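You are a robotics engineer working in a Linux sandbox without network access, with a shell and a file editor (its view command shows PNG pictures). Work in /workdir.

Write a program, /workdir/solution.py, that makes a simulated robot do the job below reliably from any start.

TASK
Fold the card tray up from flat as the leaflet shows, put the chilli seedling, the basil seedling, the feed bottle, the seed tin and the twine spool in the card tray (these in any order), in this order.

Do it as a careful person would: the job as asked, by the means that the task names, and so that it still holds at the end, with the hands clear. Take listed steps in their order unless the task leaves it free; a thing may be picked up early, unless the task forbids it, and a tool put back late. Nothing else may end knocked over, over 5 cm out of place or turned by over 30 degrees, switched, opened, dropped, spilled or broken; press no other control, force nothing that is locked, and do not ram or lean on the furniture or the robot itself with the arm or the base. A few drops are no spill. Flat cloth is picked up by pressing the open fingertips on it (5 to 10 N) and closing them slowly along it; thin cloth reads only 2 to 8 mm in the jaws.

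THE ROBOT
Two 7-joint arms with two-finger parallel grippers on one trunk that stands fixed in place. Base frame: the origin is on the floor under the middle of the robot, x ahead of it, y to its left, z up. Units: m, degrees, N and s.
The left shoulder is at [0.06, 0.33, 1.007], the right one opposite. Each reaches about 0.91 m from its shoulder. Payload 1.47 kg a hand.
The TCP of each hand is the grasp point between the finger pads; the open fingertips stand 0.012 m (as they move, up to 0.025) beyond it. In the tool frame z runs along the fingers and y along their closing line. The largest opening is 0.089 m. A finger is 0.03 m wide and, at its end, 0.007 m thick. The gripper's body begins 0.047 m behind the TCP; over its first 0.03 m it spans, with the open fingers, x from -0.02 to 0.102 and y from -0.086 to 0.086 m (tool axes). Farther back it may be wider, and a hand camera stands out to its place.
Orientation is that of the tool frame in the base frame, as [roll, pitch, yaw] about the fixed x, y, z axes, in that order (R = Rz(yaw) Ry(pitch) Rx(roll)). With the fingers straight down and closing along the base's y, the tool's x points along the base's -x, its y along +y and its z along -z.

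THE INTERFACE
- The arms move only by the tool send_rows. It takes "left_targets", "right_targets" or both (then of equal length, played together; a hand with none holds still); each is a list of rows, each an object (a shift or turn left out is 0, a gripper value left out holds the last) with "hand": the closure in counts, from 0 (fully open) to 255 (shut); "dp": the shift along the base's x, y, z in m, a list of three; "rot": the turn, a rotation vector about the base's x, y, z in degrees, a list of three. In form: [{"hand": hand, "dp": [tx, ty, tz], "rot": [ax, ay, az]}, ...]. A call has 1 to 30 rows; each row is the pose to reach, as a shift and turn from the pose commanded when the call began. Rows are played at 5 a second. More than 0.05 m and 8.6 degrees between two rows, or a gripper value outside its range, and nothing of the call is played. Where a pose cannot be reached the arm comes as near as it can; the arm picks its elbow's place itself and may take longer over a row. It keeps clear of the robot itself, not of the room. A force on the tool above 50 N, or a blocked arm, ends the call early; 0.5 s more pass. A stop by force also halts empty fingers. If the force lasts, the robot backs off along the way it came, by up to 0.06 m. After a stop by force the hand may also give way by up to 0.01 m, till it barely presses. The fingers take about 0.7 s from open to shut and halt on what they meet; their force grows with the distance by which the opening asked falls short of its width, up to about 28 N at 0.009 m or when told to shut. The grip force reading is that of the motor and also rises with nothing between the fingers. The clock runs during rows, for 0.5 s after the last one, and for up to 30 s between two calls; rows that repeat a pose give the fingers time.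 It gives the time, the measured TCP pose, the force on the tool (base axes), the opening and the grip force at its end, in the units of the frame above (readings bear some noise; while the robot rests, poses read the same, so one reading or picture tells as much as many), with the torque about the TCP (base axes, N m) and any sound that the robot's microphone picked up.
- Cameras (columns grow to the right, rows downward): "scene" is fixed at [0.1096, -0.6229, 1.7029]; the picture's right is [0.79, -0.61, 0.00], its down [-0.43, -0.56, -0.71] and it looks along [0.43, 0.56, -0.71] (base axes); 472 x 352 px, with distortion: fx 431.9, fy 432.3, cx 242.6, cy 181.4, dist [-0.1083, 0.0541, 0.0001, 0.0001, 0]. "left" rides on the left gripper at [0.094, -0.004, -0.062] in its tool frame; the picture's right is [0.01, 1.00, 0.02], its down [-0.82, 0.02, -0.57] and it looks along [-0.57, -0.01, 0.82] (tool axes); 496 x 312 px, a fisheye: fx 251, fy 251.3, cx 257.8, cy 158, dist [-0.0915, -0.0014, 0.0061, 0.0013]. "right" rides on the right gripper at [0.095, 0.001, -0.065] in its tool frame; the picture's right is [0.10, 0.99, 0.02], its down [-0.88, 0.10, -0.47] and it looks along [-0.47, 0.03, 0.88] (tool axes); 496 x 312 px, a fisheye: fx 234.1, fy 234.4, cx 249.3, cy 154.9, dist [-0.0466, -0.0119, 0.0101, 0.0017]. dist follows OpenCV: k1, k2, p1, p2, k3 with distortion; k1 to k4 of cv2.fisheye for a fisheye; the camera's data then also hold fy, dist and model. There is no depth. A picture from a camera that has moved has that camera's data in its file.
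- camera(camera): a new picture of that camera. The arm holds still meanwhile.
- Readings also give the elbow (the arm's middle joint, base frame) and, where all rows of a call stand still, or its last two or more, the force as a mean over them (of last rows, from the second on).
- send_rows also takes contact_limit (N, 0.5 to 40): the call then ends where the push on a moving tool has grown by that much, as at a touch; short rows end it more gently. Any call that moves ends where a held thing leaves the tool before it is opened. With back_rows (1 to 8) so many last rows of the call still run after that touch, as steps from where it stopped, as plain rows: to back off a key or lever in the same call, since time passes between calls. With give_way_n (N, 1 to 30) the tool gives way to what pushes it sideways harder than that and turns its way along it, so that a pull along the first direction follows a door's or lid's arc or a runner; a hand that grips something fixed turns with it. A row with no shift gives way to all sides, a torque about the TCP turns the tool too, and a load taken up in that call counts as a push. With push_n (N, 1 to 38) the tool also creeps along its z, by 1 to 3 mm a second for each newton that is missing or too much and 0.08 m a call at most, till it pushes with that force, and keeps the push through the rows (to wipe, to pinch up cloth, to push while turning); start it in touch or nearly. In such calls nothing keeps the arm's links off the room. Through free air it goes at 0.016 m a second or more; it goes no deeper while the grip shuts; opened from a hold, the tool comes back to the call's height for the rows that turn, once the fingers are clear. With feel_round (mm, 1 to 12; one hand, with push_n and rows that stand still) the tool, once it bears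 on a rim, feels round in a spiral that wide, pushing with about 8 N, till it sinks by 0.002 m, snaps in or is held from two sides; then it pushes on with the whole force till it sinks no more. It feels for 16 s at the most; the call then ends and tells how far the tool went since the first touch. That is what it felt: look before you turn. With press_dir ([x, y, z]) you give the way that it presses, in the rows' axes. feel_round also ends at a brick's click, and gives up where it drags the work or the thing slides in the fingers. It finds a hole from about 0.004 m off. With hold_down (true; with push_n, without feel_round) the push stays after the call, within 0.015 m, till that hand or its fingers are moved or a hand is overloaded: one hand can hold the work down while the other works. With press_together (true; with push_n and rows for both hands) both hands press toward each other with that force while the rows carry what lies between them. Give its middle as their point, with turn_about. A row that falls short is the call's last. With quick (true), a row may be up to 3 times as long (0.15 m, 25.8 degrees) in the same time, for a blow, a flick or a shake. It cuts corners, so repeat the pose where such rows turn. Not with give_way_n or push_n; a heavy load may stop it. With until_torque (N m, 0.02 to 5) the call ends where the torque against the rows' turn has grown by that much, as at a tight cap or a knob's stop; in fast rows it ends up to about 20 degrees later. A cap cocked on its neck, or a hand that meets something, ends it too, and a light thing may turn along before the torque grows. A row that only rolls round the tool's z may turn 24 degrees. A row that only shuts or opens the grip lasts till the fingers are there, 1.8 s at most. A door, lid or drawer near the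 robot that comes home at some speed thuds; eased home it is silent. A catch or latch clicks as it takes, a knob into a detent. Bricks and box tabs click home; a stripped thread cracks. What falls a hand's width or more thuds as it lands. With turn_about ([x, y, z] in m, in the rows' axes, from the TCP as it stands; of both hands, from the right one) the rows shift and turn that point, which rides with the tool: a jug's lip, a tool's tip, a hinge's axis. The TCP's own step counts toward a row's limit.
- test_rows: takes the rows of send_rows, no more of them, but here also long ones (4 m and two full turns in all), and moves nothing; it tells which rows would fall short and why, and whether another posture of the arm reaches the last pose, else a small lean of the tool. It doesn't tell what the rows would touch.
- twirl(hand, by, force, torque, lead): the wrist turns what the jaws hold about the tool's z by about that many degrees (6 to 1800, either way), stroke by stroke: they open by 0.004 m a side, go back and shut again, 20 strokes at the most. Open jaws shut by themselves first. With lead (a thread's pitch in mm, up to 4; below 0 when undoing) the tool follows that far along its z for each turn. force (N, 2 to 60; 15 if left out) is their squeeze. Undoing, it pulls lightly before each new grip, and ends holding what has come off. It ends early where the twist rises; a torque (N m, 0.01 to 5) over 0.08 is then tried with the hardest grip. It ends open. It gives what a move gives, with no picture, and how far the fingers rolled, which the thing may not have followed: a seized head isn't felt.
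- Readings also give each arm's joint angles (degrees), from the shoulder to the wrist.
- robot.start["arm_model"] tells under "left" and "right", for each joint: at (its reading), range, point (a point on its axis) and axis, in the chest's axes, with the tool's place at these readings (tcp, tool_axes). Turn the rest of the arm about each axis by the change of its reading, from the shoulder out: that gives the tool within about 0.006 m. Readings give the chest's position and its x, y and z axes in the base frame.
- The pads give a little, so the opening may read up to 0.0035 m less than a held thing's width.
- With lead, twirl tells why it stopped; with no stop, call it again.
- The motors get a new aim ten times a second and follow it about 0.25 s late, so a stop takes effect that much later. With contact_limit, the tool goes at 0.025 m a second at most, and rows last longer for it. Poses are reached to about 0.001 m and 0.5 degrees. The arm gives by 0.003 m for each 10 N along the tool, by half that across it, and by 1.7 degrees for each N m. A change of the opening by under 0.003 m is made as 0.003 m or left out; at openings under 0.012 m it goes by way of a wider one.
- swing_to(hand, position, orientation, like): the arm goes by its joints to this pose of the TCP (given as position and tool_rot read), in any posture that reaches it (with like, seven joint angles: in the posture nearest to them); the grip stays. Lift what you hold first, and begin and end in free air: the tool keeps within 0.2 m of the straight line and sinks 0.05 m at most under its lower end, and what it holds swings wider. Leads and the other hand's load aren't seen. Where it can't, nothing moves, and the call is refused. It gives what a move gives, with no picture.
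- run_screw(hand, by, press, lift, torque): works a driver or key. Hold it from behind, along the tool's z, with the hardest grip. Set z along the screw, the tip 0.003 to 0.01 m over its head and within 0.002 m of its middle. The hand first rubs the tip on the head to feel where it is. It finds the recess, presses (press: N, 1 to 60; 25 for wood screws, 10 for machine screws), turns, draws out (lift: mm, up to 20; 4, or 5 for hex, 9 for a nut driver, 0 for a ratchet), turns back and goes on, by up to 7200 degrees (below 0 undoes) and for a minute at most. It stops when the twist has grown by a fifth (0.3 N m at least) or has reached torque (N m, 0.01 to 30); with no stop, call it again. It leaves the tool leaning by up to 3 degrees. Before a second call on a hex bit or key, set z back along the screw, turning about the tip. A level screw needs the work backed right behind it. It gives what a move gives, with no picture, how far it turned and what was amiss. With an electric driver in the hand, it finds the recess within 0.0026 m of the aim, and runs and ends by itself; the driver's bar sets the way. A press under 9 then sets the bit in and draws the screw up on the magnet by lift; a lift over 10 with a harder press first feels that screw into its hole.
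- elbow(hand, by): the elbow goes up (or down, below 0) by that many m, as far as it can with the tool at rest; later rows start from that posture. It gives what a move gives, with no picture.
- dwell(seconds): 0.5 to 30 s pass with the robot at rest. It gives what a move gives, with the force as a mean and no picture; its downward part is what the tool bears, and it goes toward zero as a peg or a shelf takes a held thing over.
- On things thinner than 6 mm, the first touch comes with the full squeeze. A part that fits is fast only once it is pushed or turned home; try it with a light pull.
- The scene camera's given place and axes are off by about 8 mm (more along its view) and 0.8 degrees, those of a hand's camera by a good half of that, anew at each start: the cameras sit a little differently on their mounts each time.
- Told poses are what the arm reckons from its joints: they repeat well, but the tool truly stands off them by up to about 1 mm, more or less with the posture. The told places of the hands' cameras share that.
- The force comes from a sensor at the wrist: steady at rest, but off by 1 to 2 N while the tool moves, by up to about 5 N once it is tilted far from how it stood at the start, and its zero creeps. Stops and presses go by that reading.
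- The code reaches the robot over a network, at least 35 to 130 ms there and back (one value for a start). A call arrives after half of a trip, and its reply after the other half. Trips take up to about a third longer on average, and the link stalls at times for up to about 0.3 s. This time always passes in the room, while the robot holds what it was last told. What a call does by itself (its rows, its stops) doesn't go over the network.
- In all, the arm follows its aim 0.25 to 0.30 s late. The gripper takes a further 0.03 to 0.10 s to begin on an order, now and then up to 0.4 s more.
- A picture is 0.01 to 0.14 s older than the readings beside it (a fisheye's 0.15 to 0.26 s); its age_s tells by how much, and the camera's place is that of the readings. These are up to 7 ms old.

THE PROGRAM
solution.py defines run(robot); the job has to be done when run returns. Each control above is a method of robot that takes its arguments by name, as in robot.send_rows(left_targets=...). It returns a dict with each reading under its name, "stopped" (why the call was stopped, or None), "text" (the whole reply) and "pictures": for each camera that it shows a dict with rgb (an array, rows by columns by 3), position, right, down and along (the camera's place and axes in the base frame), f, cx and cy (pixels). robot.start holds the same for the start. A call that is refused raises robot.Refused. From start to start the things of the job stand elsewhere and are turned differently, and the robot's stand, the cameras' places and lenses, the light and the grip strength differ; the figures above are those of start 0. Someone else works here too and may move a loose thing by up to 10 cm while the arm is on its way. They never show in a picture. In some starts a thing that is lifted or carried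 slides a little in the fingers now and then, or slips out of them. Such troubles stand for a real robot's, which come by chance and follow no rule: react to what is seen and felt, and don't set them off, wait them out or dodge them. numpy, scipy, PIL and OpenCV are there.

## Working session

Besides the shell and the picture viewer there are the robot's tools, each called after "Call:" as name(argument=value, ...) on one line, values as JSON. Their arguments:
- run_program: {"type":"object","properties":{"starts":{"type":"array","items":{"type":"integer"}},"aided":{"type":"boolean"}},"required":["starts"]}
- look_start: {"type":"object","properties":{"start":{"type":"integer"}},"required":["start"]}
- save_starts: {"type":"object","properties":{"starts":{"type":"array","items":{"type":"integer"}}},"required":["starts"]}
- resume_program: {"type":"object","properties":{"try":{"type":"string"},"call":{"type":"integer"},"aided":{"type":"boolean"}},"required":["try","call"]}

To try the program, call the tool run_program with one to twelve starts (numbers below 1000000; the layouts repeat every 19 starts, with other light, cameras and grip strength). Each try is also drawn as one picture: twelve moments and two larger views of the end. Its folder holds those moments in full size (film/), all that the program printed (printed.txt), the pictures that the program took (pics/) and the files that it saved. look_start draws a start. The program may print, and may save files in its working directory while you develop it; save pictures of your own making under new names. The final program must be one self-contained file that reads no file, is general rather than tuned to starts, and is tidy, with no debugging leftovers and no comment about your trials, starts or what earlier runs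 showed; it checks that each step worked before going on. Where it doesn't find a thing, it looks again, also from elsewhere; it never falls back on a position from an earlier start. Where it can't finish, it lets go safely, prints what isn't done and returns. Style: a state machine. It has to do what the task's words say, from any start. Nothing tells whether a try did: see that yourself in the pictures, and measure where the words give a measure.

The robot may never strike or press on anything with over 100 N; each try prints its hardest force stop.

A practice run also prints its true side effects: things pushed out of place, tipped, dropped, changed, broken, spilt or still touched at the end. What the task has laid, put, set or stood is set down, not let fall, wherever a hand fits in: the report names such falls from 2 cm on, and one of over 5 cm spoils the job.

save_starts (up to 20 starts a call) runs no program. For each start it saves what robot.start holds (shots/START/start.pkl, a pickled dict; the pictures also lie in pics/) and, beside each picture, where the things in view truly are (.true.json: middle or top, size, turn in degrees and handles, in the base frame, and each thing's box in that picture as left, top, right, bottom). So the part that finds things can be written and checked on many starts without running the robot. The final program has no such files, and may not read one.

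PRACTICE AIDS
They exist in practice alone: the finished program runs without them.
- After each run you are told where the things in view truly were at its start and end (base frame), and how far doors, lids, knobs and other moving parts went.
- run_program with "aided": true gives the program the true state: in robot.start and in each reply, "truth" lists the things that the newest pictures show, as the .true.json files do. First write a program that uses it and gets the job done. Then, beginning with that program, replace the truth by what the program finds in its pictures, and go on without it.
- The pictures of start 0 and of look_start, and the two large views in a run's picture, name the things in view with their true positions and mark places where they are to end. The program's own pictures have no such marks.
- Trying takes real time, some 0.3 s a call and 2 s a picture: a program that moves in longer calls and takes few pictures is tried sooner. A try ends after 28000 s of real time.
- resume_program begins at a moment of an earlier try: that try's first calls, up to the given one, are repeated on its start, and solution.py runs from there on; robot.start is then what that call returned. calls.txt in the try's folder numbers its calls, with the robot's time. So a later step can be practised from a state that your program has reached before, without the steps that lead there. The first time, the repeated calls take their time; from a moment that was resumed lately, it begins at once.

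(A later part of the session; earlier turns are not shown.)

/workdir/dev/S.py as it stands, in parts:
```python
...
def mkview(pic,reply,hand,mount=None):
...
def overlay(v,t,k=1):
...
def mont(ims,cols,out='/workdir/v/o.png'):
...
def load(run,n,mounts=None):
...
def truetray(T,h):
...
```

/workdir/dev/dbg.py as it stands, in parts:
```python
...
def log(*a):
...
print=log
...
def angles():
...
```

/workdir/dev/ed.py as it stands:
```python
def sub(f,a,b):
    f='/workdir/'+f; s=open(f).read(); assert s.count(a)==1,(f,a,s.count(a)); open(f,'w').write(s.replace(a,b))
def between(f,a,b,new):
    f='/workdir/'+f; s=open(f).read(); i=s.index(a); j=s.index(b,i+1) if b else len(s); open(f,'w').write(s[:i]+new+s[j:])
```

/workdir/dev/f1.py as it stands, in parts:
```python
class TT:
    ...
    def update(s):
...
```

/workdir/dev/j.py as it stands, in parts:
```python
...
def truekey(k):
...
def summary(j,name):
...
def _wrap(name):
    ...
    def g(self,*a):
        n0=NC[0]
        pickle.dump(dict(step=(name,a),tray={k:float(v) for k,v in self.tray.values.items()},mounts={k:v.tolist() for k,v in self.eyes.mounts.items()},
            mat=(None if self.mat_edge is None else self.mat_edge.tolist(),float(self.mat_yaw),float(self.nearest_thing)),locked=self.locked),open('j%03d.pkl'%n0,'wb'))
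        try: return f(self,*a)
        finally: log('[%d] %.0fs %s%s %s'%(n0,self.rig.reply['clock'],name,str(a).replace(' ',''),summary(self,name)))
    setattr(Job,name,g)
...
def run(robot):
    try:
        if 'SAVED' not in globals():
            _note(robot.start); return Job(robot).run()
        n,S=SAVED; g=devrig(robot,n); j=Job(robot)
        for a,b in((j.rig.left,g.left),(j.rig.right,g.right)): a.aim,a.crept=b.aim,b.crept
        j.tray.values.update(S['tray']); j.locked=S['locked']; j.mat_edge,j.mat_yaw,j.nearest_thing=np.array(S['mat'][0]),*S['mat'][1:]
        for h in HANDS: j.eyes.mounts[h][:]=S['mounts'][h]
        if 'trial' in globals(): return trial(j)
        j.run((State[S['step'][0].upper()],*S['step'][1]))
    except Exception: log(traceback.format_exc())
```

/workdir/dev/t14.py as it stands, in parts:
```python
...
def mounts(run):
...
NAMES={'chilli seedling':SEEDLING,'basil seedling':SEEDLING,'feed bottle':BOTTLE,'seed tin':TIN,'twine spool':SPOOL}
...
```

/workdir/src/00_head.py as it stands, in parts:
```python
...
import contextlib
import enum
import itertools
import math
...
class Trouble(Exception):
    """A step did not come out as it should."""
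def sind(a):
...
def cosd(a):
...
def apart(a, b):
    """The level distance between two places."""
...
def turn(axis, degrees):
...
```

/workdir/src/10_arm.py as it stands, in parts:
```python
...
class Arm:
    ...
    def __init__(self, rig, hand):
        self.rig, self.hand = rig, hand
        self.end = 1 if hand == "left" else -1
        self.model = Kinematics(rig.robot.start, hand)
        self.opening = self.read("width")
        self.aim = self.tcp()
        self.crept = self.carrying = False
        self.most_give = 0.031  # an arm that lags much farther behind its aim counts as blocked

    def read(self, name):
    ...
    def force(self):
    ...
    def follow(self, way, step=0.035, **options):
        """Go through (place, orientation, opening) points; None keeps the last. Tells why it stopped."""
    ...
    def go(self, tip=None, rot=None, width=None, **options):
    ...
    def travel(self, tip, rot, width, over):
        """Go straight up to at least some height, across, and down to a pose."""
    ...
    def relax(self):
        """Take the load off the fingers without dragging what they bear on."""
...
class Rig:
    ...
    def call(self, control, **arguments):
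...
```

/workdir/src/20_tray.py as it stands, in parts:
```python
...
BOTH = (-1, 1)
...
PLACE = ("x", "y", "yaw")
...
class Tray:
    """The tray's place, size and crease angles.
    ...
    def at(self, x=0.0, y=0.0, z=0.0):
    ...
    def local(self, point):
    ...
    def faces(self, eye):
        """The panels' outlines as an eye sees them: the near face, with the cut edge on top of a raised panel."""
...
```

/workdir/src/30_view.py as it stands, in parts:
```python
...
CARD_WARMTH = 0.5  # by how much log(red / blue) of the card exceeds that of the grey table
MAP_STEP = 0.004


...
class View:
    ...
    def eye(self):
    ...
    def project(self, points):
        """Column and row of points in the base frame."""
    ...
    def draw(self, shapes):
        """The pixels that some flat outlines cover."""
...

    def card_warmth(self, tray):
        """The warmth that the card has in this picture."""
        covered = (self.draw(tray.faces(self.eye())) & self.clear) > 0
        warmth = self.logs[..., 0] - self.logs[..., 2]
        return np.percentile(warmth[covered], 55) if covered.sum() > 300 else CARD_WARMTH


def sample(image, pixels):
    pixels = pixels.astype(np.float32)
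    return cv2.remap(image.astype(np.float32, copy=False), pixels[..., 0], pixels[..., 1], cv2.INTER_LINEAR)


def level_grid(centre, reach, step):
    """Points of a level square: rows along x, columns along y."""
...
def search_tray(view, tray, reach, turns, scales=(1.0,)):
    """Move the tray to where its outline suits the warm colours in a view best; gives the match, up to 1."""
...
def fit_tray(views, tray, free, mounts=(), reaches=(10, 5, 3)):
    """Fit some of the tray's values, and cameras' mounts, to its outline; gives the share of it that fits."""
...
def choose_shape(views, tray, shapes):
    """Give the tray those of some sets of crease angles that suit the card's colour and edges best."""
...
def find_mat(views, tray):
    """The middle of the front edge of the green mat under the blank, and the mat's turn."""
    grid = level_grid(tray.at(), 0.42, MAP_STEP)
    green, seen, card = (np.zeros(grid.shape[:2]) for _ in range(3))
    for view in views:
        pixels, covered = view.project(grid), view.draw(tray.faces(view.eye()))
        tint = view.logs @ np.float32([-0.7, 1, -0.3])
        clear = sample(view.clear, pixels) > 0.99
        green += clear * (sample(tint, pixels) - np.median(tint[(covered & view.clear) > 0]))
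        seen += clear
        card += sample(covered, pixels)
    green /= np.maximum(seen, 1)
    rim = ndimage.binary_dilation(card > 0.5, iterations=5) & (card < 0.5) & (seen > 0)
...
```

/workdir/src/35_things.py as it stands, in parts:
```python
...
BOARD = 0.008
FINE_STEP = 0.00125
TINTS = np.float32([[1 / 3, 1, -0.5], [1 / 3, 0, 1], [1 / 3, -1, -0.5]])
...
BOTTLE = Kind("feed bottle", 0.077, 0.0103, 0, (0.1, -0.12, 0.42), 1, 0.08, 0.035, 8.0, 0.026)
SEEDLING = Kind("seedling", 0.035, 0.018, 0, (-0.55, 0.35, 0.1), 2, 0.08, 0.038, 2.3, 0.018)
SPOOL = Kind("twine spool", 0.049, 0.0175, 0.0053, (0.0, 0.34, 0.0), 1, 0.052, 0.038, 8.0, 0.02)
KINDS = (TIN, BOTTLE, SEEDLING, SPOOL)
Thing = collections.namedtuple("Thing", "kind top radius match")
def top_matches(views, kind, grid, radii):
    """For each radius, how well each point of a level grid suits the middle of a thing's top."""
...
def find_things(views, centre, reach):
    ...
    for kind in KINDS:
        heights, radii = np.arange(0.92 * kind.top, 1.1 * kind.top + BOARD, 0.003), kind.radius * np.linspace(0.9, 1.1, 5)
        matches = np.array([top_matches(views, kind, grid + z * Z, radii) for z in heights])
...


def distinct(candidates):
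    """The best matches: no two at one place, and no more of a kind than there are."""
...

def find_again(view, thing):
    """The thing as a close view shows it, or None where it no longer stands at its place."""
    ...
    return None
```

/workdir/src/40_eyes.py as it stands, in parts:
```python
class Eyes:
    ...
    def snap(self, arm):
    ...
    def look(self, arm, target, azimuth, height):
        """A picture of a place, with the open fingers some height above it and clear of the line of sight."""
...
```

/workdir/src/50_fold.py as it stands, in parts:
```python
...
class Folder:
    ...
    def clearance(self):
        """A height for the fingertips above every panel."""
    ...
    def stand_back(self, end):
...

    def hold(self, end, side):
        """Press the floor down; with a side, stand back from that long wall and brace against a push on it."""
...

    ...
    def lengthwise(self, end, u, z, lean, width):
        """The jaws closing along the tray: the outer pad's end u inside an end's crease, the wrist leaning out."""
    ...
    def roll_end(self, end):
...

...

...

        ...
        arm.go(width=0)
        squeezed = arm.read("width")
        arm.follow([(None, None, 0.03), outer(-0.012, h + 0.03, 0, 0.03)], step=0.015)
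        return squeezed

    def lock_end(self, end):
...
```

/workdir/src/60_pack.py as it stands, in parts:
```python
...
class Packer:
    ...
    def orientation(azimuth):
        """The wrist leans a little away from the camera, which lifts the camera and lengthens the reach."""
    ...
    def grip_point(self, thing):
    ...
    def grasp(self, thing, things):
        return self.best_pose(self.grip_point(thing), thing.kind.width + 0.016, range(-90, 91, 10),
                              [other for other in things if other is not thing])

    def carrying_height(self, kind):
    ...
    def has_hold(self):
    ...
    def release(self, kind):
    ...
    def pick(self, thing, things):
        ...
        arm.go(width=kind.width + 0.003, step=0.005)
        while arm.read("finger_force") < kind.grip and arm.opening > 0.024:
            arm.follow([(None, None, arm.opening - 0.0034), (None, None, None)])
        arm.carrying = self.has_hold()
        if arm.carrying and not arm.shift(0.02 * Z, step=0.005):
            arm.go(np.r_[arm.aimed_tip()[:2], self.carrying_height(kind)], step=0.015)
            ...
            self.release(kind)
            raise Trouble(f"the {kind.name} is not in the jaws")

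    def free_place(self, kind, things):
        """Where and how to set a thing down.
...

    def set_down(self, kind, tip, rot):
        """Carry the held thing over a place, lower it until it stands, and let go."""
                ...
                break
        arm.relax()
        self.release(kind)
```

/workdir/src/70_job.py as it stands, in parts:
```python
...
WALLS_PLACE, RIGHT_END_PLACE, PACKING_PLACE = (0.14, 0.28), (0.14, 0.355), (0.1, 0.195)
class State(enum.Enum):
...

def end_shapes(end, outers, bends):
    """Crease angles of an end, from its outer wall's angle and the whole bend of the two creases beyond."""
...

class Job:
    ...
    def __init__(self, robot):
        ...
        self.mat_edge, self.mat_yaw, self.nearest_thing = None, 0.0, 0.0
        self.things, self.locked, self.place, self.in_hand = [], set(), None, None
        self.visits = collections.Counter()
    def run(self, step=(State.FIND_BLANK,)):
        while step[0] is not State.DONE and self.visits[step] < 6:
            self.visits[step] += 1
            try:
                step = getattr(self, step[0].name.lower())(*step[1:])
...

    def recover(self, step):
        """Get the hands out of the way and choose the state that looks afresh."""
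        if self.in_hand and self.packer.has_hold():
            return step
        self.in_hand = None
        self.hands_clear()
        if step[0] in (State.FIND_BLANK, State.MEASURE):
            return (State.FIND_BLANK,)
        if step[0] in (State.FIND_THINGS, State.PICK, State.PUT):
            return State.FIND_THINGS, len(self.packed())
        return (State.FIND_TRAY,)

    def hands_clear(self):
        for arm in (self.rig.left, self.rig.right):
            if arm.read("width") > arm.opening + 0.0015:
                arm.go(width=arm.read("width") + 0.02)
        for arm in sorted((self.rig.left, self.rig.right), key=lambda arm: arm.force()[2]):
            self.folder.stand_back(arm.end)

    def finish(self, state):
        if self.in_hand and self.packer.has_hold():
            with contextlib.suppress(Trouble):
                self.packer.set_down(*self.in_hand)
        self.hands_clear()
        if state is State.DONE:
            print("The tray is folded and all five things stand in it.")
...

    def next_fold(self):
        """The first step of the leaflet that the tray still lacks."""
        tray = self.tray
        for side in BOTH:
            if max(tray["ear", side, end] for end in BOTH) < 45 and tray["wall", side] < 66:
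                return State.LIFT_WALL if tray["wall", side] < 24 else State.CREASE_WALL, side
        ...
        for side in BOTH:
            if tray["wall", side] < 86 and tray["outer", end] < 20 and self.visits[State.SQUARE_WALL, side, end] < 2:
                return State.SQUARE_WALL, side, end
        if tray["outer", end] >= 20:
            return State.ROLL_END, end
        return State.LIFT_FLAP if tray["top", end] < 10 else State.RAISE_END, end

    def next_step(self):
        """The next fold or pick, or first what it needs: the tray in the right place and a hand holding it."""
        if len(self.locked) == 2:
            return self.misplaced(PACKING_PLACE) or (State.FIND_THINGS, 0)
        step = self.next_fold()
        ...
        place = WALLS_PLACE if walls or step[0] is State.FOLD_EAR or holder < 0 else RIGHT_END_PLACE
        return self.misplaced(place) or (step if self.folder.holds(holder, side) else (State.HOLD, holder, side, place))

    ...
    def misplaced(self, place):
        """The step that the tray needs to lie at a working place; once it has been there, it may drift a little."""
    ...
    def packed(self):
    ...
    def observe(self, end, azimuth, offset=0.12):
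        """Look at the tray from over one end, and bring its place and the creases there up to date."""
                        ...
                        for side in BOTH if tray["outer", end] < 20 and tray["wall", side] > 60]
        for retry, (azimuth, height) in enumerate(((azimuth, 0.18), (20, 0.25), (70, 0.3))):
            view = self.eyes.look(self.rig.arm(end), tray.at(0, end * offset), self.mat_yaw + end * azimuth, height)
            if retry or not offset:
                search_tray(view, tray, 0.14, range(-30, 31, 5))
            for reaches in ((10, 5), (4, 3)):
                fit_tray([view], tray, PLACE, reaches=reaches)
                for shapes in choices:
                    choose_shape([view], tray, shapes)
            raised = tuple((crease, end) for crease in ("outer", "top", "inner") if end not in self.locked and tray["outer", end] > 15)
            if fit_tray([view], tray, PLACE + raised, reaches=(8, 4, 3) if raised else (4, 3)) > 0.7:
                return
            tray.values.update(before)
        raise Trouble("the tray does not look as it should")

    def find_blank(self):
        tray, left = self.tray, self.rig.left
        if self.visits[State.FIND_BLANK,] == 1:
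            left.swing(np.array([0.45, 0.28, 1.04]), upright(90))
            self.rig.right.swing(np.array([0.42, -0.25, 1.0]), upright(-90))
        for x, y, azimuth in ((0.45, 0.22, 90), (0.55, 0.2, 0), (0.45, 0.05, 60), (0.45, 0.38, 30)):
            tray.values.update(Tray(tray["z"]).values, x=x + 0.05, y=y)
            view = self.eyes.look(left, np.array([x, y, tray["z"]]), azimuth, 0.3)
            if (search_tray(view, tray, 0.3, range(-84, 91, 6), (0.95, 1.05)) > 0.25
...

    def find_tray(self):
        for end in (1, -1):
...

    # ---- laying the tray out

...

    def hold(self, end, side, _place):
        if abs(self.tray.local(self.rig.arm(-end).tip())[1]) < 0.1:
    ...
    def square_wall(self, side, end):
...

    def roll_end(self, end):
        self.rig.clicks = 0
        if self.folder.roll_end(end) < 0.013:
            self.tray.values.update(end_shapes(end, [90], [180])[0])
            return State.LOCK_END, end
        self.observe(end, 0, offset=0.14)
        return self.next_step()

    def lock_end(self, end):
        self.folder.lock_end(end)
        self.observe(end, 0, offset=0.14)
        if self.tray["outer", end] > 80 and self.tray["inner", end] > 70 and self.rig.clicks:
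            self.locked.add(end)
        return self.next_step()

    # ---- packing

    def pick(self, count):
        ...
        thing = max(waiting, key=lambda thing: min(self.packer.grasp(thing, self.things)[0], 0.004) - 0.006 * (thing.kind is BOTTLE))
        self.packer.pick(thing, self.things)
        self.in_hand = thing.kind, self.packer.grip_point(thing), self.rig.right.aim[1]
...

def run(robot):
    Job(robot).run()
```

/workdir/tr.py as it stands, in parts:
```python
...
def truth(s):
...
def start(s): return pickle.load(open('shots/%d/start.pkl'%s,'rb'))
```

```bash
cd /workdir/dev && python3 - <<'EOF'
from ed import *
# ---- things
sub('src/35_things.py','''heights, radii = np.arange(0.92 * kind.top, 1.1 * kind.top + BOARD, 0.003), kind.radius * np.linspace(0.9, 1.1, 5)''',
 '''heights, radii = np.arange(0.88 * kind.top, 1.1 * kind.top + BOARD, 0.003), kind.radius * np.linspace(0.87, 1.13, 6)''')
sub('src/35_things.py','''def find_again(view, thing):''','''def stands_in_tray(views, thing):
    """Whether a thing stands upright where it was set. A pot is as brown as the card, so a seedling is told by its leaves."""
    if thing.kind is not SEEDLING:
        grids = [level_grid(thing.top + dz * Z, 0.04, FINE_STEP) for dz in (-0.003, 0, 0.003)]
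        return max(top_matches(views, thing.kind, grid, [thing.radius])[0, 24:-24, 24:-24].max() for grid in grids) > 0.25
    crown = level_grid(thing.top + 0.028 * Z, 0.011, FINE_STEP)
    greenness = np.array([sample(view.logs, view.project(crown)) @ TINTS[:, 2] for view in views])
    return (np.median(np.abs(greenness - CARD_GREENNESS), axis=0) > 0.07).mean() > 0.45


def find_again(view, thing):''')
sub('src/30_view.py','MAP_STEP = 0.004\n','CARD_GREENNESS = -0.06\nMAP_STEP = 0.004\n')
# ---- packer
sub('src/60_pack.py','''            raise Trouble(f"the {kind.name} is not in the jaws")
''','''            raise Trouble(f"the {kind.name} is not in the jaws")
        return thing
''')
between('src/60_pack.py','    def set_down(self',None,'''    def check_hold(self, kind):
        if not self.has_hold():
            self.release(kind)
            raise Trouble(f"the {kind.name} slipped out of the jaws")

    def carry(self, kind, tip, rot):
        """Bring the held thing over a place."""
        stopped = self.arm.go(np.r_[tip[:2], self.carrying_height(kind)], rot, step=0.02)
        self.check_hold(kind)
        if stopped:
            raise Trouble(f"the arm stopped with the {kind.name} in hand")

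    def set_down(self, kind, tip):
        """Lower the held thing until it stands, and let go."""
        arm = self.arm
        for depth, step in ((-0.022, 0.004), (0.007, 0.002)):
            for _ in range(4):
                before = arm.tip()[2]
                stopped = arm.go(tip - depth * Z, step=step, contact_limit=1.5)
                if not (stopped and self.has_hold() and tip[2] + 0.004 < arm.tip()[2] < before - 0.002):
                    break
            if arm.tip()[2] > tip[2] - depth + 0.024:
                self.check_hold(kind)
                arm.go(np.r_[tip[:2], self.carrying_height(kind)], step=0.015)
                raise Trouble(f"something is in the way of the {kind.name}")
        arm.relax()
        self.release(kind)


''')
# ---- job
sub('src/70_job.py','self.things, self.locked, self.place, self.in_hand = [], set(), None, None','''self.locked, self.place = set(), None
        self.things, self.placed, self.in_hand = [], [], None''')
between('src/70_job.py','    def recover(self','        if state is State.DONE:','''    def recover(self, step):
        """Get the hands out of the way and choose the state that looks afresh."""
        self.hands_clear()
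        if step[0] in (State.FIND_BLANK, State.MEASURE):
            return (State.FIND_BLANK,)
        if step[0] in (State.FIND_THINGS, State.PICK):
            return State.FIND_THINGS, len(self.placed)
        return State.FIND_TRAY, step[0]

    def hands_clear(self):
        for arm in (self.rig.left, self.rig.right):
            if arm.read("width") > arm.opening + 0.0015 and not arm.carrying:
                arm.go(width=arm.read("width") + 0.02)
        for arm in sorted((self.rig.left, self.rig.right), key=lambda arm: arm.force()[2]):
            self.folder.stand_back(arm.end)

    def finish(self, state):
        if self.rig.right.carrying:
            with contextlib.suppress(Trouble):
                self.packer.put_back(self.in_hand, self.things)
        self.hands_clear()
''')
sub('src/60_pack.py','''        arm.relax()
        self.release(kind)
''','''        arm.relax()
        self.release(kind)

    def put_back(self, thing, things):
        self.carry(thing.kind, self.grip_point(thing), self.orientation(self.grasp(thing, things)[1]))
        self.set_down(thing.kind, self.grip_point(thing))
''')
sub('src/60_pack.py','[other for other in things if other is not thing])','[other for other in things if apart(other.top, thing.top) > 0.015])')
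sub('src/60_pack.py','''        while arm.read("finger_force") < kind.grip and arm.opening > 0.024:
            arm.follow([(None, None, arm.opening - 0.0034), (None, None, None)])''','''        while arm.read("finger_force") < kind.grip and arm.opening > 0.024:
            arm.follow([(None, None, arm.opening - 0.0034), (None, None, None)])
            if arm.read("finger_force") >= kind.grip:
                arm.rig.call("dwell", seconds=0.5)''')
sub('src/35_things.py','2.3, 0.018)','2.8, 0.018)')
sub('src/70_job.py','''            if tray["wall", side] < 86 and tray["outer", end] < 20 and self.visits[State.SQUARE_WALL, side, end] < 2:''',
 '''            if self.visits[State.SQUARE_WALL, side, end] < self.visits[State.ROLL_END, end] + (end < 0):''')
between('src/70_job.py','''            return self.misplaced(PACKING_PLACE) or''','''        return self.misplaced(place) or''','''            return self.misplaced(PACKING_PLACE) or (State.PUT if self.rig.right.carrying else State.FIND_THINGS, len(self.placed))
        step = self.next_fold()
        holder, side = (-1, step[1]) if step[0] in (State.LIFT_WALL, State.CREASE_WALL) else (-step[-1], 0)
        place = WALLS_PLACE if holder < 0 or step[0] in (State.FOLD_EAR, State.SQUARE_WALL) else RIGHT_END_PLACE
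''')
between('src/70_job.py','    def find_tray(self','    # ---- laying','''    def find_tray(self, _after):
        for end in (1, -1)[:1 if self.locked else 2]:
            self.observe(end, 0, offset=0.06 * (end not in self.locked))
            self.folder.stand_back(end)
        return self.next_step()

    def look_round(self, centre):
        ahead = turn(Z, self.mat_yaw)[:, 0]
        return [self.eyes.look(self.rig.right, centre + x * ahead, self.mat_yaw + azimuth, 0.21)
                for x, azimuth in ((0.05, -90), (0, 0), (-0.05, 90))]

    def where_placed(self):
        return [thing._replace(top=self.tray.at(*thing.top)) for thing in self.placed]

    def find_things(self, _count):
        """See that what was set into the tray stands there, and look for the rest."""
        ahead, left, _ = turn(Z, self.mat_yaw).T
        self.folder.stand_back(1)
        self.things, beside = [], self.mat_edge + 0.18 * ahead - 0.28 * left
        if self.visits[State.PICK, 0]:
            views = self.look_round(self.tray.at())
            if fit_tray(views, self.tray, PLACE) < 0.6:
                return State.FIND_TRAY, State.FIND_THINGS
            self.things = distinct([thing for thing in self.where_placed() if stands_in_tray(views, thing)]
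                                   + find_things(views, self.tray.at(), 0.16))
        for shift in (0, 0.12 * left, -0.12 * left, 0.12 * ahead):
            if len(self.things) < 5:
                self.things = distinct(self.things + find_things(self.look_round(beside + shift), beside + shift, 0.24))
        if len(self.packed()) == 5:
            return (State.DONE,)
        if len(self.packed()) == len(self.things):
            raise Trouble("not all five things are to be seen")
        if len(self.locked) == 2:
            return State.PICK, len(self.placed)
        self.nearest_thing = max((thing.top - self.mat_edge) @ left for thing in self.things)
        return self.next_step()

''')
sub('src/70_job.py','''    def find_tray(self, _after):
''','''    def find_tray(self, _after):
        self.hands_clear()
''')
between('src/70_job.py','    def roll_end(self','    # ---- packing','''    def roll_end(self, end):
        self.folder.roll_end(end)
        self.tray.values.update(end_shapes(end, [90], [180])[0])
        self.observe(end, 0, offset=0.14)
        return self.next_step()

    def lock_end(self, end):
        self.folder.lock_end(end)
        self.observe(end, 0, offset=0.14)
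        if self.rolled(end) and (self.rig.clicks or self.visits[State.LOCK_END, end] > 2):
            self.tray.values.update(end_shapes(end, [90], [180])[0])
            self.locked.add(end)
            self.rig.clicks = 0
        return self.next_step()

''')
sub('src/70_job.py','''        if tray["outer", end] >= 20:
            return State.ROLL_END, end
''','''        if tray["outer", end] >= 15:
            return State.LOCK_END if self.rolled(end) else State.ROLL_END, end
''')
sub('src/70_job.py','''    def next_fold(self):''','''    def rolled(self, end):
        return self.tray["outer", end] > 78 and self.tray["top", end] + self.tray["inner", end] > 150

    def next_fold(self):''')
between('src/70_job.py','''        self.packer.pick(thing, self.things)''','''def run(robot)''','''        self.in_hand = self.packer.pick(thing, self.things)
        return State.PUT, count

    def put(self, count):
        """Carry the thing over a free place, see that the tray is still under it, and set it down."""
        tray, thing = self.tray, self.in_hand
        tip, rot = self.packer.free_place(thing.kind, self.packed() + self.where_placed() * (len(self.things) < 5))
        self.packer.carry(thing.kind, tip, rot)
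        if fit_tray([self.eyes.snap(self.rig.right)], copy.deepcopy(tray), PLACE, reaches=(6, 3)) < 0.5:
            raise Trouble("the tray is no longer where it was")
        self.packer.set_down(thing.kind, tip)
        self.placed.append(thing._replace(top=tray.local(tip + thing.top - self.packer.grip_point(thing)), match=1))
        return State.FIND_THINGS, count + 1


''')
sub('src/00_head.py','import enum\n','import copy\nimport enum\n')
sub('dev/j.py','locked=self.locked),open','''locked=self.locked,place=self.place,
            visits={(k[0].name,)+k[1:]:v for k,v in self.visits.items() if k[0] is not State.FIND_TRAY},placed=[(KINDS.index(t.kind),t.top.tolist(),float(t.radius)) for t in self.placed]),open''')
sub('dev/j.py','dict(step=(name,a),','dict(step=(name,a if name!="find_tray" else (0,)),')
sub('dev/j.py','''        if 'trial' in''','''        j.place=S.get('place'); j.visits.update({(State[k[0]],)+k[1:]:v for k,v in S.get('visits',{}).items()}); j.placed=[Thing(KINDS[k],np.array(p),r,1) for k,p,r in S.get('placed',[])]
        step=(State[S['step'][0].upper()],*S['step'][1]); j.visits[step]=max(0,j.visits[step]-1)
        if 'trial' in''')
sub('dev/j.py',"str(a).replace(' ','')","re.sub(r'<State.(\\w+):.*>|[ ]',r'\\1',str(a))")
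EOF
cd ..; cat > dev/t16.py <<'EOF'
from t14 import *
for run,ns in (('036_start16',(453,456,459)),('033_start3',(481,484,487))):
    M=mounts(run); vs=[load(run,n,M) for n in ns]; T={}
    for v in vs: T.update(v.T)
    t=truetray(T,0.055)
    print([np.median((v.logs@TINTS[:,2])[(v.draw(t.faces(v.eye())[:1])&v.clear)>0]).round(3) for v in vs])
    for name,k in NAMES.items():
        if name in T and apart(T[name]['centre'],t.at())<0.1:
            s=T[name]['size'][2]/k.height; top=np.r_[T[name]['centre'][:2],T[name]['foot_top_z'][0]+k.top*s]
            print(name,[bool(stands_in_tray(vs,Thing(k,top+d*Y,k.radius*s,1))) for d in(0,0.005,-0.005,0.02,-0.02,0.04)])
for s in range(19):
    st=pickle.load(open('shots/%d/start.pkl'%s,'rb')); T=tr.truth(s); v=mkview(st['pictures']['left'],st,'left'); t=truetray(T,0.055)
    m=(v.draw(t.faces(v.eye()))&v.clear)>0
    print(np.median((v.logs@TINTS[:,2])[m]).round(3) if m.sum()>200 else None,end=' ')
EOF
python3 dev/t16.py
```

```text
[np.float32(-0.022), np.float32(-0.019), np.float32(-0.021)]
chilli seedling [True, True, True, False, False, False]
basil seedling [True, True, True, False, False, False]
seed tin [True, True, True, False, False, False]
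twine spool [True, True, True, False, False, False]
[np.float32(-0.049), np.float32(-0.05), np.float32(-0.053)]
basil seedling [True, True, True, False, False, False]
seed tin [True, True, True, False, False, False]
twine spool [True, True, True, False, False, False]
-0.087 0.095 0.023 -0.027 0.04 0.03 0.054 -0.003 0.02 -0.016 0.04 0.087 0.071 0.079 0.05 -0.01 0.012 0.055 -0.017 
```

```bash
cd /workdir/dev && python3 - <<'EOF'
from ed import *
sub('src/30_view.py','CARD_GREENNESS = -0.06\n','')
between('src/35_things.py','def stands_in_tray(','def find_again(','''def stands_in_tray(views, tray, thing):
    """Whether a thing stands upright where it was set. A pot is as brown as the card, so a seedling is told by its leaves."""
    if thing.kind is not SEEDLING:
        grids = [level_grid(thing.top + dz * Z, 0.04, FINE_STEP) for dz in (-0.003, 0, 0.003)]
        return max(top_matches(views, thing.kind, grid, [thing.radius])[0, 24:-24, 24:-24].max() for grid in grids) > 0.25
    crown, unlike = level_grid(thing.top + 0.028 * Z, 0.011, FINE_STEP), []
    for view in views:
        greenness = view.logs @ TINTS[:, 2]
        unlike.append(np.abs(sample(greenness, view.project(crown)) - np.median(greenness[view.card(tray)])))
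    return (np.median(unlike, axis=0) > 0.07).mean() > 0.45


''')
between('src/30_view.py','    def card_warmth(','def sample(','''    def card(self, tray):
        """The pixels that show the tray."""
        return (self.draw(tray.faces(self.eye())) & self.clear) > 0

    def card_warmth(self, tray):
        """The warmth that the card has in this picture."""
        warmth = (self.logs[..., 0] - self.logs[..., 2])[self.card(tray)]
        return np.percentile(warmth, 55) if len(warmth) > 300 else CARD_WARMTH


''')
sub('src/30_view.py','''        pixels, covered = view.project(grid), view.draw(tray.faces(view.eye()))
        tint = view.logs @ np.float32([-0.7, 1, -0.3])
''','''        pixels, tint = view.project(grid), view.logs @ np.float32([-0.7, 1, -0.3])
''')
sub('src/30_view.py','tint[(covered & view.clear) > 0]','tint[view.card(tray)]')
sub('src/30_view.py','card += sample(covered, pixels)','card += sample(view.draw(tray.faces(view.eye())), pixels)')
sub('src/70_job.py','stands_in_tray(views, thing)','stands_in_tray(views, self.tray, thing)')
sub('src/70_job.py','''        for side in BOTH:
            if self.visits[State.SQUARE''','''        if self.rolled(end):
            return State.LOCK_END, end
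        for side in BOTH:
            if self.visits[State.SQUARE''')
sub('src/70_job.py','return State.LOCK_END if self.rolled(end) else State.ROLL_END, end','return State.ROLL_END, end')
sub('src/70_job.py','''            self.visits[step] += 1
''','''            if step[0] not in PREPARATIONS:
                self.visits = collections.Counter({key: n for key, n in self.visits.items() if key[0] not in PREPARATIONS})
            self.visits[step] += 1
''')
sub('src/70_job.py','''def end_shapes(''','''# These come again for one step after another, so their tries are counted afresh for each.
PREPARATIONS = (State.FIND_TRAY, State.SLIDE, State.SWIVEL, State.HOLD)
MOST_TRIES = 6


def end_shapes(''')
sub('src/70_job.py','self.visits[step] < 6','self.visits[step] < MOST_TRIES')
sub('src/70_job.py','return State.FIND_TRAY, step[0]','return (State.FIND_TRAY,)')
sub('src/70_job.py','return State.FIND_TRAY, State.FIND_THINGS','return (State.FIND_TRAY,)')
sub('src/70_job.py','def find_tray(self, _after)','def find_tray(self)')
sub('src/70_job.py','(State.HOLD, holder, side, place)','(State.HOLD, holder, side)')
sub('src/70_job.py','def hold(self, end, side, _place)','def hold(self, end, side)')
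sub('dev/j.py','a if name!="find_tray" else (0,)','a')
sub('src/50_fold.py','''        squeezed = arm.read("width")
''','')
sub('src/50_fold.py','''        return squeezed
''','')
sub('src/10_arm.py','self.most_give = 0.031','self.most_give = 0.029')
EOF
cd ..; cat > dev/x1.py <<'EOF'
def trial(j):
    j.visits.update({(State.LIFT_FLAP,-1):1,(State.ROLL_END,-1):1,(State.SQUARE_WALL,-1,-1):1,(State.SQUARE_WALL,1,-1):1}); j.place=RIGHT_END_PLACE
    j.observe(-1,0,offset=0.14); log(summary(j,'x'))
    j.run(j.next_step())
EOF
dev/sv 036_start13 270; dev/mk dev/saved.py dev/j.py dev/x1.py
```

```text
('lock_end', (-1,))
```

Call:
resume_program(try="036_start13", call=270, aided=true)

```text
start 13: the program ran to its end; ended at 1389 s after 349 calls; force stops 1, the hardest at 50 N; side effects: none; picture: runs/042_start13/film.png
truly, at the start (base frame, m): card tray middle [0.363, 0.24, 0.74], turned -112.0 degrees; chilli seedling middle [0.363, -0.068, 0.783], turned 40.0 degrees; card tray inside top [0.367, 0.238, 0.742], turned -112.0 degrees; basil seedling middle [0.4, -0.149, 0.783], turned 53.0 degrees; feed bottle middle [0.537, -0.066, 0.785], turned -114.0 degrees; seed tin middle [0.442, -0.082, 0.767], turned 41.0 degrees; twine spool middle [0.495, -0.152, 0.77], turned -29.0 degrees; parts board middle [0.448, -0.109, 0.743], turned -88.0 degrees; card tray back wall middle [0.454, 0.203, 0.74], turned to 0.0 degrees (shut 90.0, open 0.0); card tray left back ear middle [0.507, 0.335, 0.74], turned to 0.0 degrees (shut 90.0, open 0.0); card tray left outer wall middle [0.418, 0.372, 0.74], turned to 0.0 degrees (shut 90.0, open 0.0); card tray left wall top middle [0.43, 0.401, 0.74], turned to 0.0 degrees (shut 90.0, open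 0.0); card tray front wall middle [0.273, 0.278, 0.74], turned to 0.0 degrees (shut 90.0, open 0.0); card tray right back ear middle [0.398, 0.072, 0.74], turned to 0.0 degrees (shut 90.0, open 0.0); card tray right outer wall middle [0.309, 0.108, 0.74], turned to 0.0 degrees (shut 90.0, open 0.0); card tray left inner wall middle [0.441, 0.429, 0.74], turned to 0.0 degrees (shut 90.0, open 0.0)
truly, at the end (base frame, m): card tray middle [0.408, 0.226, 0.74], turned -85.0 degrees; chilli seedling middle [0.363, -0.068, 0.783], turned 40.0 degrees; card tray inside top [0.412, 0.226, 0.742], turned -85.0 degrees; basil seedling middle [0.4, -0.149, 0.783], turned 53.0 degrees; feed bottle middle [0.537, -0.066, 0.785], turned -114.0 degrees; seed tin middle [0.442, -0.082, 0.767], turned 41.0 degrees; twine spool middle [0.495, -0.152, 0.77], turned -29.0 degrees; card tray left inner wall middle [0.39, 0.43, 0.74], turned to 0.0 degrees (shut 90.0, open 0.0); parts board middle [0.448, -0.109, 0.743], turned -88.0 degrees; card tray left wall top middle [0.393, 0.399, 0.74], turned to -0.0 degrees (shut 90.0, open 0.0); card tray left back ear middle [0.439, 0.338, 0.768], turned to 93.6 degrees (shut 90.0, open 0.0); card tray left outer wall middle [0.396, 0.368, 0.74], turned to 0.0 degrees (shut 90.0, open 0.0); card tray left front ear middle [0.359, 0.331, 0.768], turned to 93.9 degrees (shut 90.0, open 0.0); seed cloth middle [0.645, -0.301, 0.763], its own corners [[0.544, -0.288, 0.753], [0.62, -0.312, 0.74], [0.738, -0.313, 0.74], [0.635, -0.262, 0.777]], 14% lying open; card tray back wall middle [0.479, 0.232, 0.768], turned to 87.1 degrees (shut 90.0, open 0.0); card tray front wall middle [0.338, 0.22, 0.768], turned to 88.6 degrees (shut 90.0, open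 0.0)
truly, parts that move: card tray back wall turns from 90 (shut) to 0 (open) degrees: 0 at the start, 0 to 91.9 on the way, 87.1 at the end; card tray left back ear turns from 90 (shut) to 0 (open) degrees: 0 at the start, 0 to 94.2 on the way, 93.6 at the end; card tray left outer wall turns from 90 (shut) to 0 (open) degrees: 0 at the start, 0 to 0.1 on the way, 0 at the end; card tray left wall top turns from 90 (shut) to 0 (open) degrees: 0 at the start, 0 to 0 on the way, -0 at the end; card tray front wall turns from 90 (shut) to 0 (open) degrees: 0 at the start, 0 to 91.9 on the way, 88.6 at the end; card tray right back ear turns from 90 (shut) to 0 (open) degrees: 0 at the start, 0 to 145.1 on the way, 88.4 at the end; card tray right outer wall turns from 90 (shut) to 0 (open) degrees: 0 at the start, 0 to 90.6 on the way, 51.2 at the end; card tray left inner wall turns from 90 (shut) to 0 (open) degrees: 0 at the start, 0 to 0 on the way, 0 at the end
```

```bash
cd /workdir && dev/LL
```

```text
12:29
e0.3,2.7,-0.1 fw=93 bw=87 row=47 rwt=49(36) riw=51(64) rfe=95(89) lfe=95 rbe=95 lbe=95 s0.99
[273] 591s slide((0.14,0.28),) e0.5,-0.2,0.3 at [0.4125 0.2158] 1 rbe=95(89) s0.94
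[284] 610s hold(1,0) e1.1,-5.6,0.2 bw=93 row=56(50) rwt=62(36) riw=33(64) s0.75
[292] 626s square_wall(-1,-1) e1.5,-11.3,-0.3 fw=87 bw=87 s0.97
[298] 642s square_wall(1,-1) e2.8,-24.9,-0.5 bw=87 row=62(28) rwt=35 riw=24(64) rbe=95(75) s0.80
[304] 668s slide((0.14,0.355),) e3.0,1.5,0.9 at [0.412  0.3175] 2 s0.83
[316] 686s slide((0.14,0.355),) e1.7,0.6,0.4 at [0.4057 0.2926] 1 s0.89
[325] 706s hold(1,0) e1.3,0.0,-0.1 row=28 rwt=50(36) riw=48(64) s0.76
  [338] right ['stopped in row 16 (left hand): the force on the tool passed its limit at 50 N (the readings are from after the stop)
[334] 731s roll_end(-1,) e1.5,-3.7,-0.1 row=55 rwt=63(36) riw=37(68) rbe=95(88) s0.92
[343] 756s slide((0.14,0.28),) e1.9,-2.4,0.4 at [0.4139 0.2196] 1 lfe=90 lbe=90 s0.82
[355] 781s hold(1,0) e1.6,-2.1,-0.1 s0.98
[367] 797s square_wall(-1,-1) e1.1,-10.5,-0.2 row=57(44) s0.93
[373] 815s square_wall(1,-1) e1.3,-9.2,-0.0 s0.90
[379] 840s slide((0.14,0.355),) e1.2,-7.3,0.2 at [0.4092 0.2937] 2 lfe=85(94) lbe=85(94) s0.70
[390] 864s hold(1,0) e1.2,-6.5,-0.1 s0.97
[401] 888s roll_end(-1,) e0.8,-2.3,-0.3 row=55 s0.98
[410] 914s slide((0.14,0.28),) e1.1,-1.8,0.0 at [0.4131 0.2202] 2 lfe=90 lbe=90 s0.79
[422] 934s hold(1,0) e1.2,-7.1,-0.1 riw=43(70) s0.71
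[430] 949s square_wall(-1,-1) e1.8,-5.6,-0.0 row=57 rwt=52(28) riw=26(56) s0.90
[436] 964s square_wall(1,-1) e1.0,-5.3,0.0 row=54 s0.89
[442] 989s slide((0.14,0.355),) e0.8,-0.5,0.1 at [0.4088 0.2965] 2 lfe=95 s0.92
[453] 1014s hold(1,0) e0.9,-2.9,-0.2 rwt=43(28) riw=39(56) s0.91
[464] 1038s roll_end(-1,) e0.9,-5.8,-0.1 row=59(52) rwt=66(36) riw=37(72) s0.93
[473] 1064s slide((0.14,0.28),) e1.6,-7.5,-0.0 at [0.4126 0.2185] 2 lfe=85(94) lbe=85(94) s0.84
[485] 1089s hold(1,0) e1.7,-4.9,-0.3 s0.92
[496] 1107s square_wall(-1,-1) e2.6,-5.8,-0.6 row=58(63) rwt=52(27) riw=26(57) s0.85
[502] 1122s square_wall(1,-1) e2.6,-5.8,-0.6 row=55(49) s0.91
[508] 1147s slide((0.14,0.355),) e1.3,-1.2,0.6 at [0.4053 0.2978] 6 lfe=90 lbe=90 s0.87
[519] 1166s hold(1,0) e1.7,-11.2,0.4 row=61(49) s0.76
[527] 1192s roll_end(-1,) e2.2,-7.4,-0.1 rwt=65(36) riw=39(72) s0.99
[536] 1217s slide((0.14,0.28),) e1.9,-9.2,0.2 at [0.4099 0.2168] 5 lfe=80(94) lbe=80(94) s0.84
[547] 1236s hold(1,0) e1.4,-8.0,0.1 riw=47(72) s0.96
[555] 1250s square_wall(-1,-1) e1.9,-4.7,-0.1 row=57 rwt=55(29) riw=28(59) s0.99
[562] 1265s square_wall(1,-1) e2.2,-5.4,-0.1 row=53(48) s0.99
[568] 1292s slide((0.14,0.355),) e1.5,-0.2,0.2 at [0.4055 0.2958] 5 lfe=95 lbe=90 s0.82
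[580] 1312s hold(1,0) e1.7,-7.9,-0.0 fw=93 s0.80
[588] 1338s roll_end(-1,) e2.3,-6.9,-0.2 row=61(52) rwt=65(36) riw=39(72) s0.98
[597] 1362s slide((0.14,0.28),) e1.6,-9.2,-0.0 at [0.4096 0.2168] 5 lfe=80(94) lbe=80(94) s0.81
[608] 1381s hold(1,0) e0.9,-9.7,-0.0 riw=49(72) s0.73
Gave up while setting a long wall upright.
Not done: the tray is not fully folded.
Not done: 1 x seed tin not seen standing in the tray.
Not done: 1 x feed bottle not seen standing in the tray.
Not done: 2 x seedling not seen standing in the tray.
Not done: 1 x twine spool not seen standing in the tray.
```

```bash
cd /workdir && cat > dev/t17.py <<'EOF'
from t14 import *
exec(open('dev/j.py').read().split('_last={}')[0])
run=sys.argv[1]; M=mounts(run); ims=[]
for n in map(int,sys.argv[2:]):
    v=load(run,n,M); s=pickle.load(open('runs/%s/j%03d.pkl'%(run,n),'rb')); t=Tray(0); t.values.update(s['tray'])
    a=overlay(v,t,2); T=v.T
    if 'card tray' in T: t.values.update(x=T['card tray']['centre'][0],y=T['card tray']['centre'][1])
    for k in t.values:
        if isinstance(k,tuple) and truekey(k) in T: t[k]=T[truekey(k)]['now']
    ims+=[a[:,150:850],overlay(v,t,2)[:,150:850]]
mont(ims,2)
EOF
python3 dev/t17.py 042_start13 536 547
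```

```text
(no output)
```

View /workdir/v/o.png

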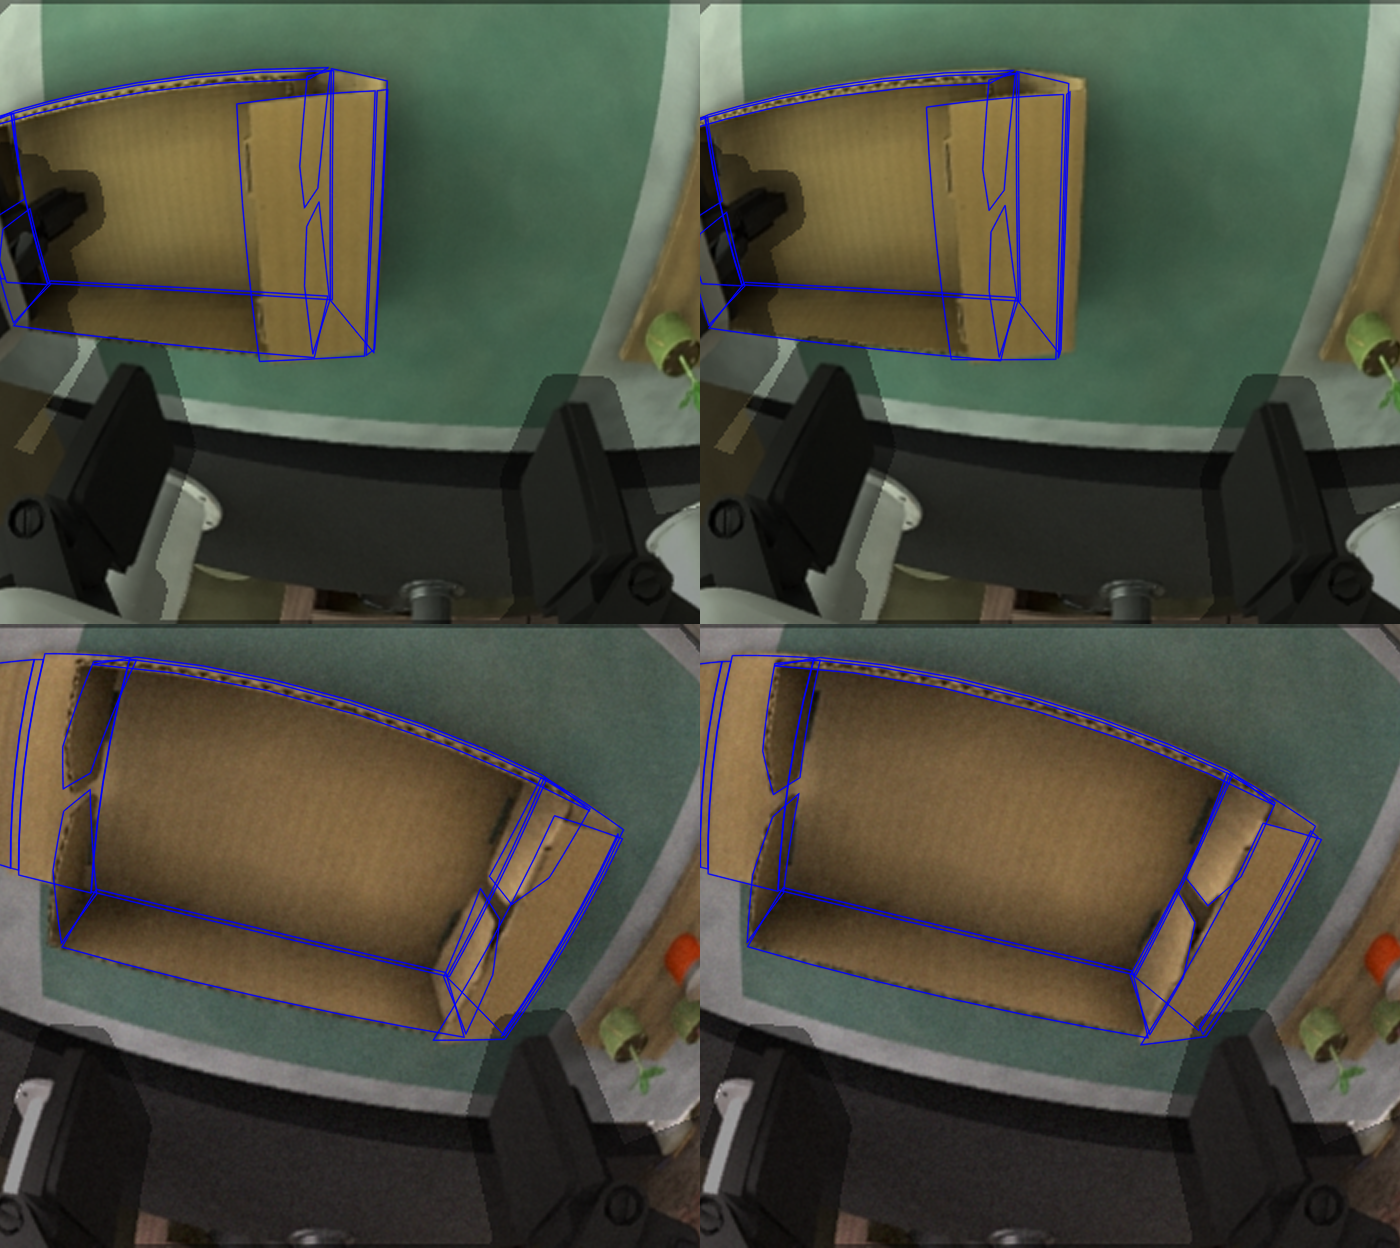

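```bash
cd /workdir && python3 - <<'EOF'
import pickle
for r,n in (('042_start13',334),('042_start13',343),('036_start4',241),('036_start4',256)):
    d=pickle.load(open('/workdir/runs/%s/p%03d.pkl'%(r,n),'rb'))['reply']
    print({k[5:]:v for k,v in d.items() if k.startswith('left') and k[5:] in('position','ft_force','still pressing with','joint angles')})
EOF
dev/FL 335 341
```

```text
{'position': [0.404, 0.351, 0.7688], 'ft_force': [-0.1, -0.7, 27.7], 'still pressing with': 28, 'joint angles': [-6.8, 2.6, -0.2, 153.3, 28.0, 27.1, 58.9]}
{'position': [0.4037, 0.3511, 0.7688], 'ft_force': [-0.4, -0.2, 3.5], 'joint angles': [-6.7, 2.3, -0.3, 153.4, 27.6, 27.2, 59.3]}
{'position': [0.4035, 0.3647, 0.7674], 'ft_force': [0.4, 0.0, 27.7], 'still pressing with': 28, 'joint angles': [-2.5, 3.0, -6.6, 153.0, 28.3, 27.3, 57.1]}
{'position': [0.4034, 0.3652, 0.7677], 'ft_force': [0.3, -0.1, 0.7], 'joint angles': [-2.5, 2.8, -6.7, 153.0, 27.9, 27.5, 57.4]}
335 right t=710.8 p[0.4085 0.0893 0.7759] F[0.6, 0.1, 0.6] w0.0716 g0.1 | bw=84 fw=85 riw=64 row=29 rwt=36  
336 right t=715.8 p[0.4076 0.1875 0.7939] F[0.8, -1.4, 1.4] w0.0296 g0.5 | bw=84 fw=85 riw=64 row=89 rwt=36  
337 right t=720.8 p[0.4074 0.1877 0.7676] F[0.7, -1.1, 2.4] w0.0244 g0.8 | bw=84 fw=85 riw=97 row=89 rwt=56  
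338 right t=724.4 p[0.4077 0.1865 0.7498] F[1.7, -0.5, 2.2] w0.0137 g1.5 | bw=84 fw=85 riw=117 row=90 rwt=57  ['stopped in row 16 (left hand): the force on the tool passed its limit at 50 N (the readi
339 right t=725.4 p[0.4074 0.1845 0.7482] F[0.2, -2.4, 4.6] w0.0092 g20.4 | bw=84 fw=85 riw=119 row=90 rwt=60  
340 right t=728.4 p[0.4074 0.1795 0.8225] F[0.9, -0.2, 0.3] w0.0296 g0.0 | bw=84 fw=85 riw=68 row=51 rwt=36  
341 right t=729.8 p[0.4193 0.153  0.9183] F[0.6, -0.3, 0.1] w0.0888 g0.0 | bw=84 fw=85 riw=68 row=51 rwt=36  
```

```bash
cd /workdir/dev && python3 - <<'EOF'
from ed import *
between('src/70_job.py','''        for retry, (azimuth, height) in''','''    def find_blank(''','''        for retry, (azimuth, height) in enumerate(((azimuth, 0.18), (20, 0.25), (70, 0.3))):
            whole = retry or not offset
            view = self.eyes.look(self.rig.arm(end), tray.at(0, end * offset), self.mat_yaw + end * azimuth, height)
            if whole:
                search_tray(view, tray, 0.14, range(-30, 31, 5))
            for reaches in ((10, 5), (4, 3)):
                fit_tray([view], tray, self.unknowns(end, whole), reaches=reaches)
                for shapes in choices:
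                    choose_shape([view], tray, shapes)
                if self.ajar(end) and not whole:
                    tray["y"] = before["y"]
            if fit_tray([view], tray, self.unknowns(end, whole), reaches=(8,) * self.ajar(end) + (4, 3)) > 0.7:
                return
            tray.values.update(before)
        raise Trouble("the tray does not look as it should")

    def unknowns(self, end, whole):
        """What a view from over an end can tell. An end wall that stands ajar hides where the floor ends."""
        creases = tuple((crease, each) for each in BOTH if self.ajar(each) for crease in ("outer", "top", "inner"))
        return (PLACE if whole or not self.ajar(end) else ("x", "yaw")) + creases

''')
sub('src/70_job.py','''    def next_fold(self):''','''    def ajar(self, end):
        return bool(self.tray["outer", end] > 15 and not self.rolled(end))

    def next_fold(self):''')
sub('src/70_job.py','''        if tray["outer", end] >= 15:''','''        if self.ajar(end):''')
EOF
cd ..; cat > dev/x1.py <<'EOF'
def trial(j):
    f=j.folder; end=-1; arm=j.rig.arm(end); h=j.tray['height']
    def outer(u,z,lean,width): return f.lengthwise(end,u,z,lean,width)
    def inner(u,z,lean,width): return outer(u-width*cosd(lean),z-width*sind(lean),lean,width)
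    def s(tag): log('[%d]'%NC[0],tag,'F',arm.force(),'w',arm.read('width'),'g',arm.read('finger_force'),' '.join(a for a in angles().split() if a[0]!='l'))
    for side in BOTH: f.square_wall(side,end)
    arm.travel(*outer(-0.115, 0.014, 40, 0.07), f.clearance()+0.03)
    arm.follow([outer(-0.06, 0.018, 40, 0.07), outer(-0.002, h - 0.015, 40, 0.07), outer(-0.002, h - 0.012, 40, 0.03)], step=0.008); s('up')
    for z in (0.004,0.008,0.012,0.016):
        arm.follow([outer(-0.002, h - z, 40, 0.013)],step=0.004); s(z)
    for z,w in ((0.003,0.013),(0.0,0.008),(-0.003,0.0)):
        arm.follow([outer(-0.002+0.005*(w==0), h - z, 40, w)],step=0.004); s((z,w))
    for u,z in ((0.005,0.001),(0.007,-0.002),(0.009,-0.005)):
        arm.follow([outer(u, h + z, 40, 0)],step=0.004); s((u,z))
EOF
dev/mk dev/saved.py dev/j.py dev/x1.py
```

```text
(no output)
```

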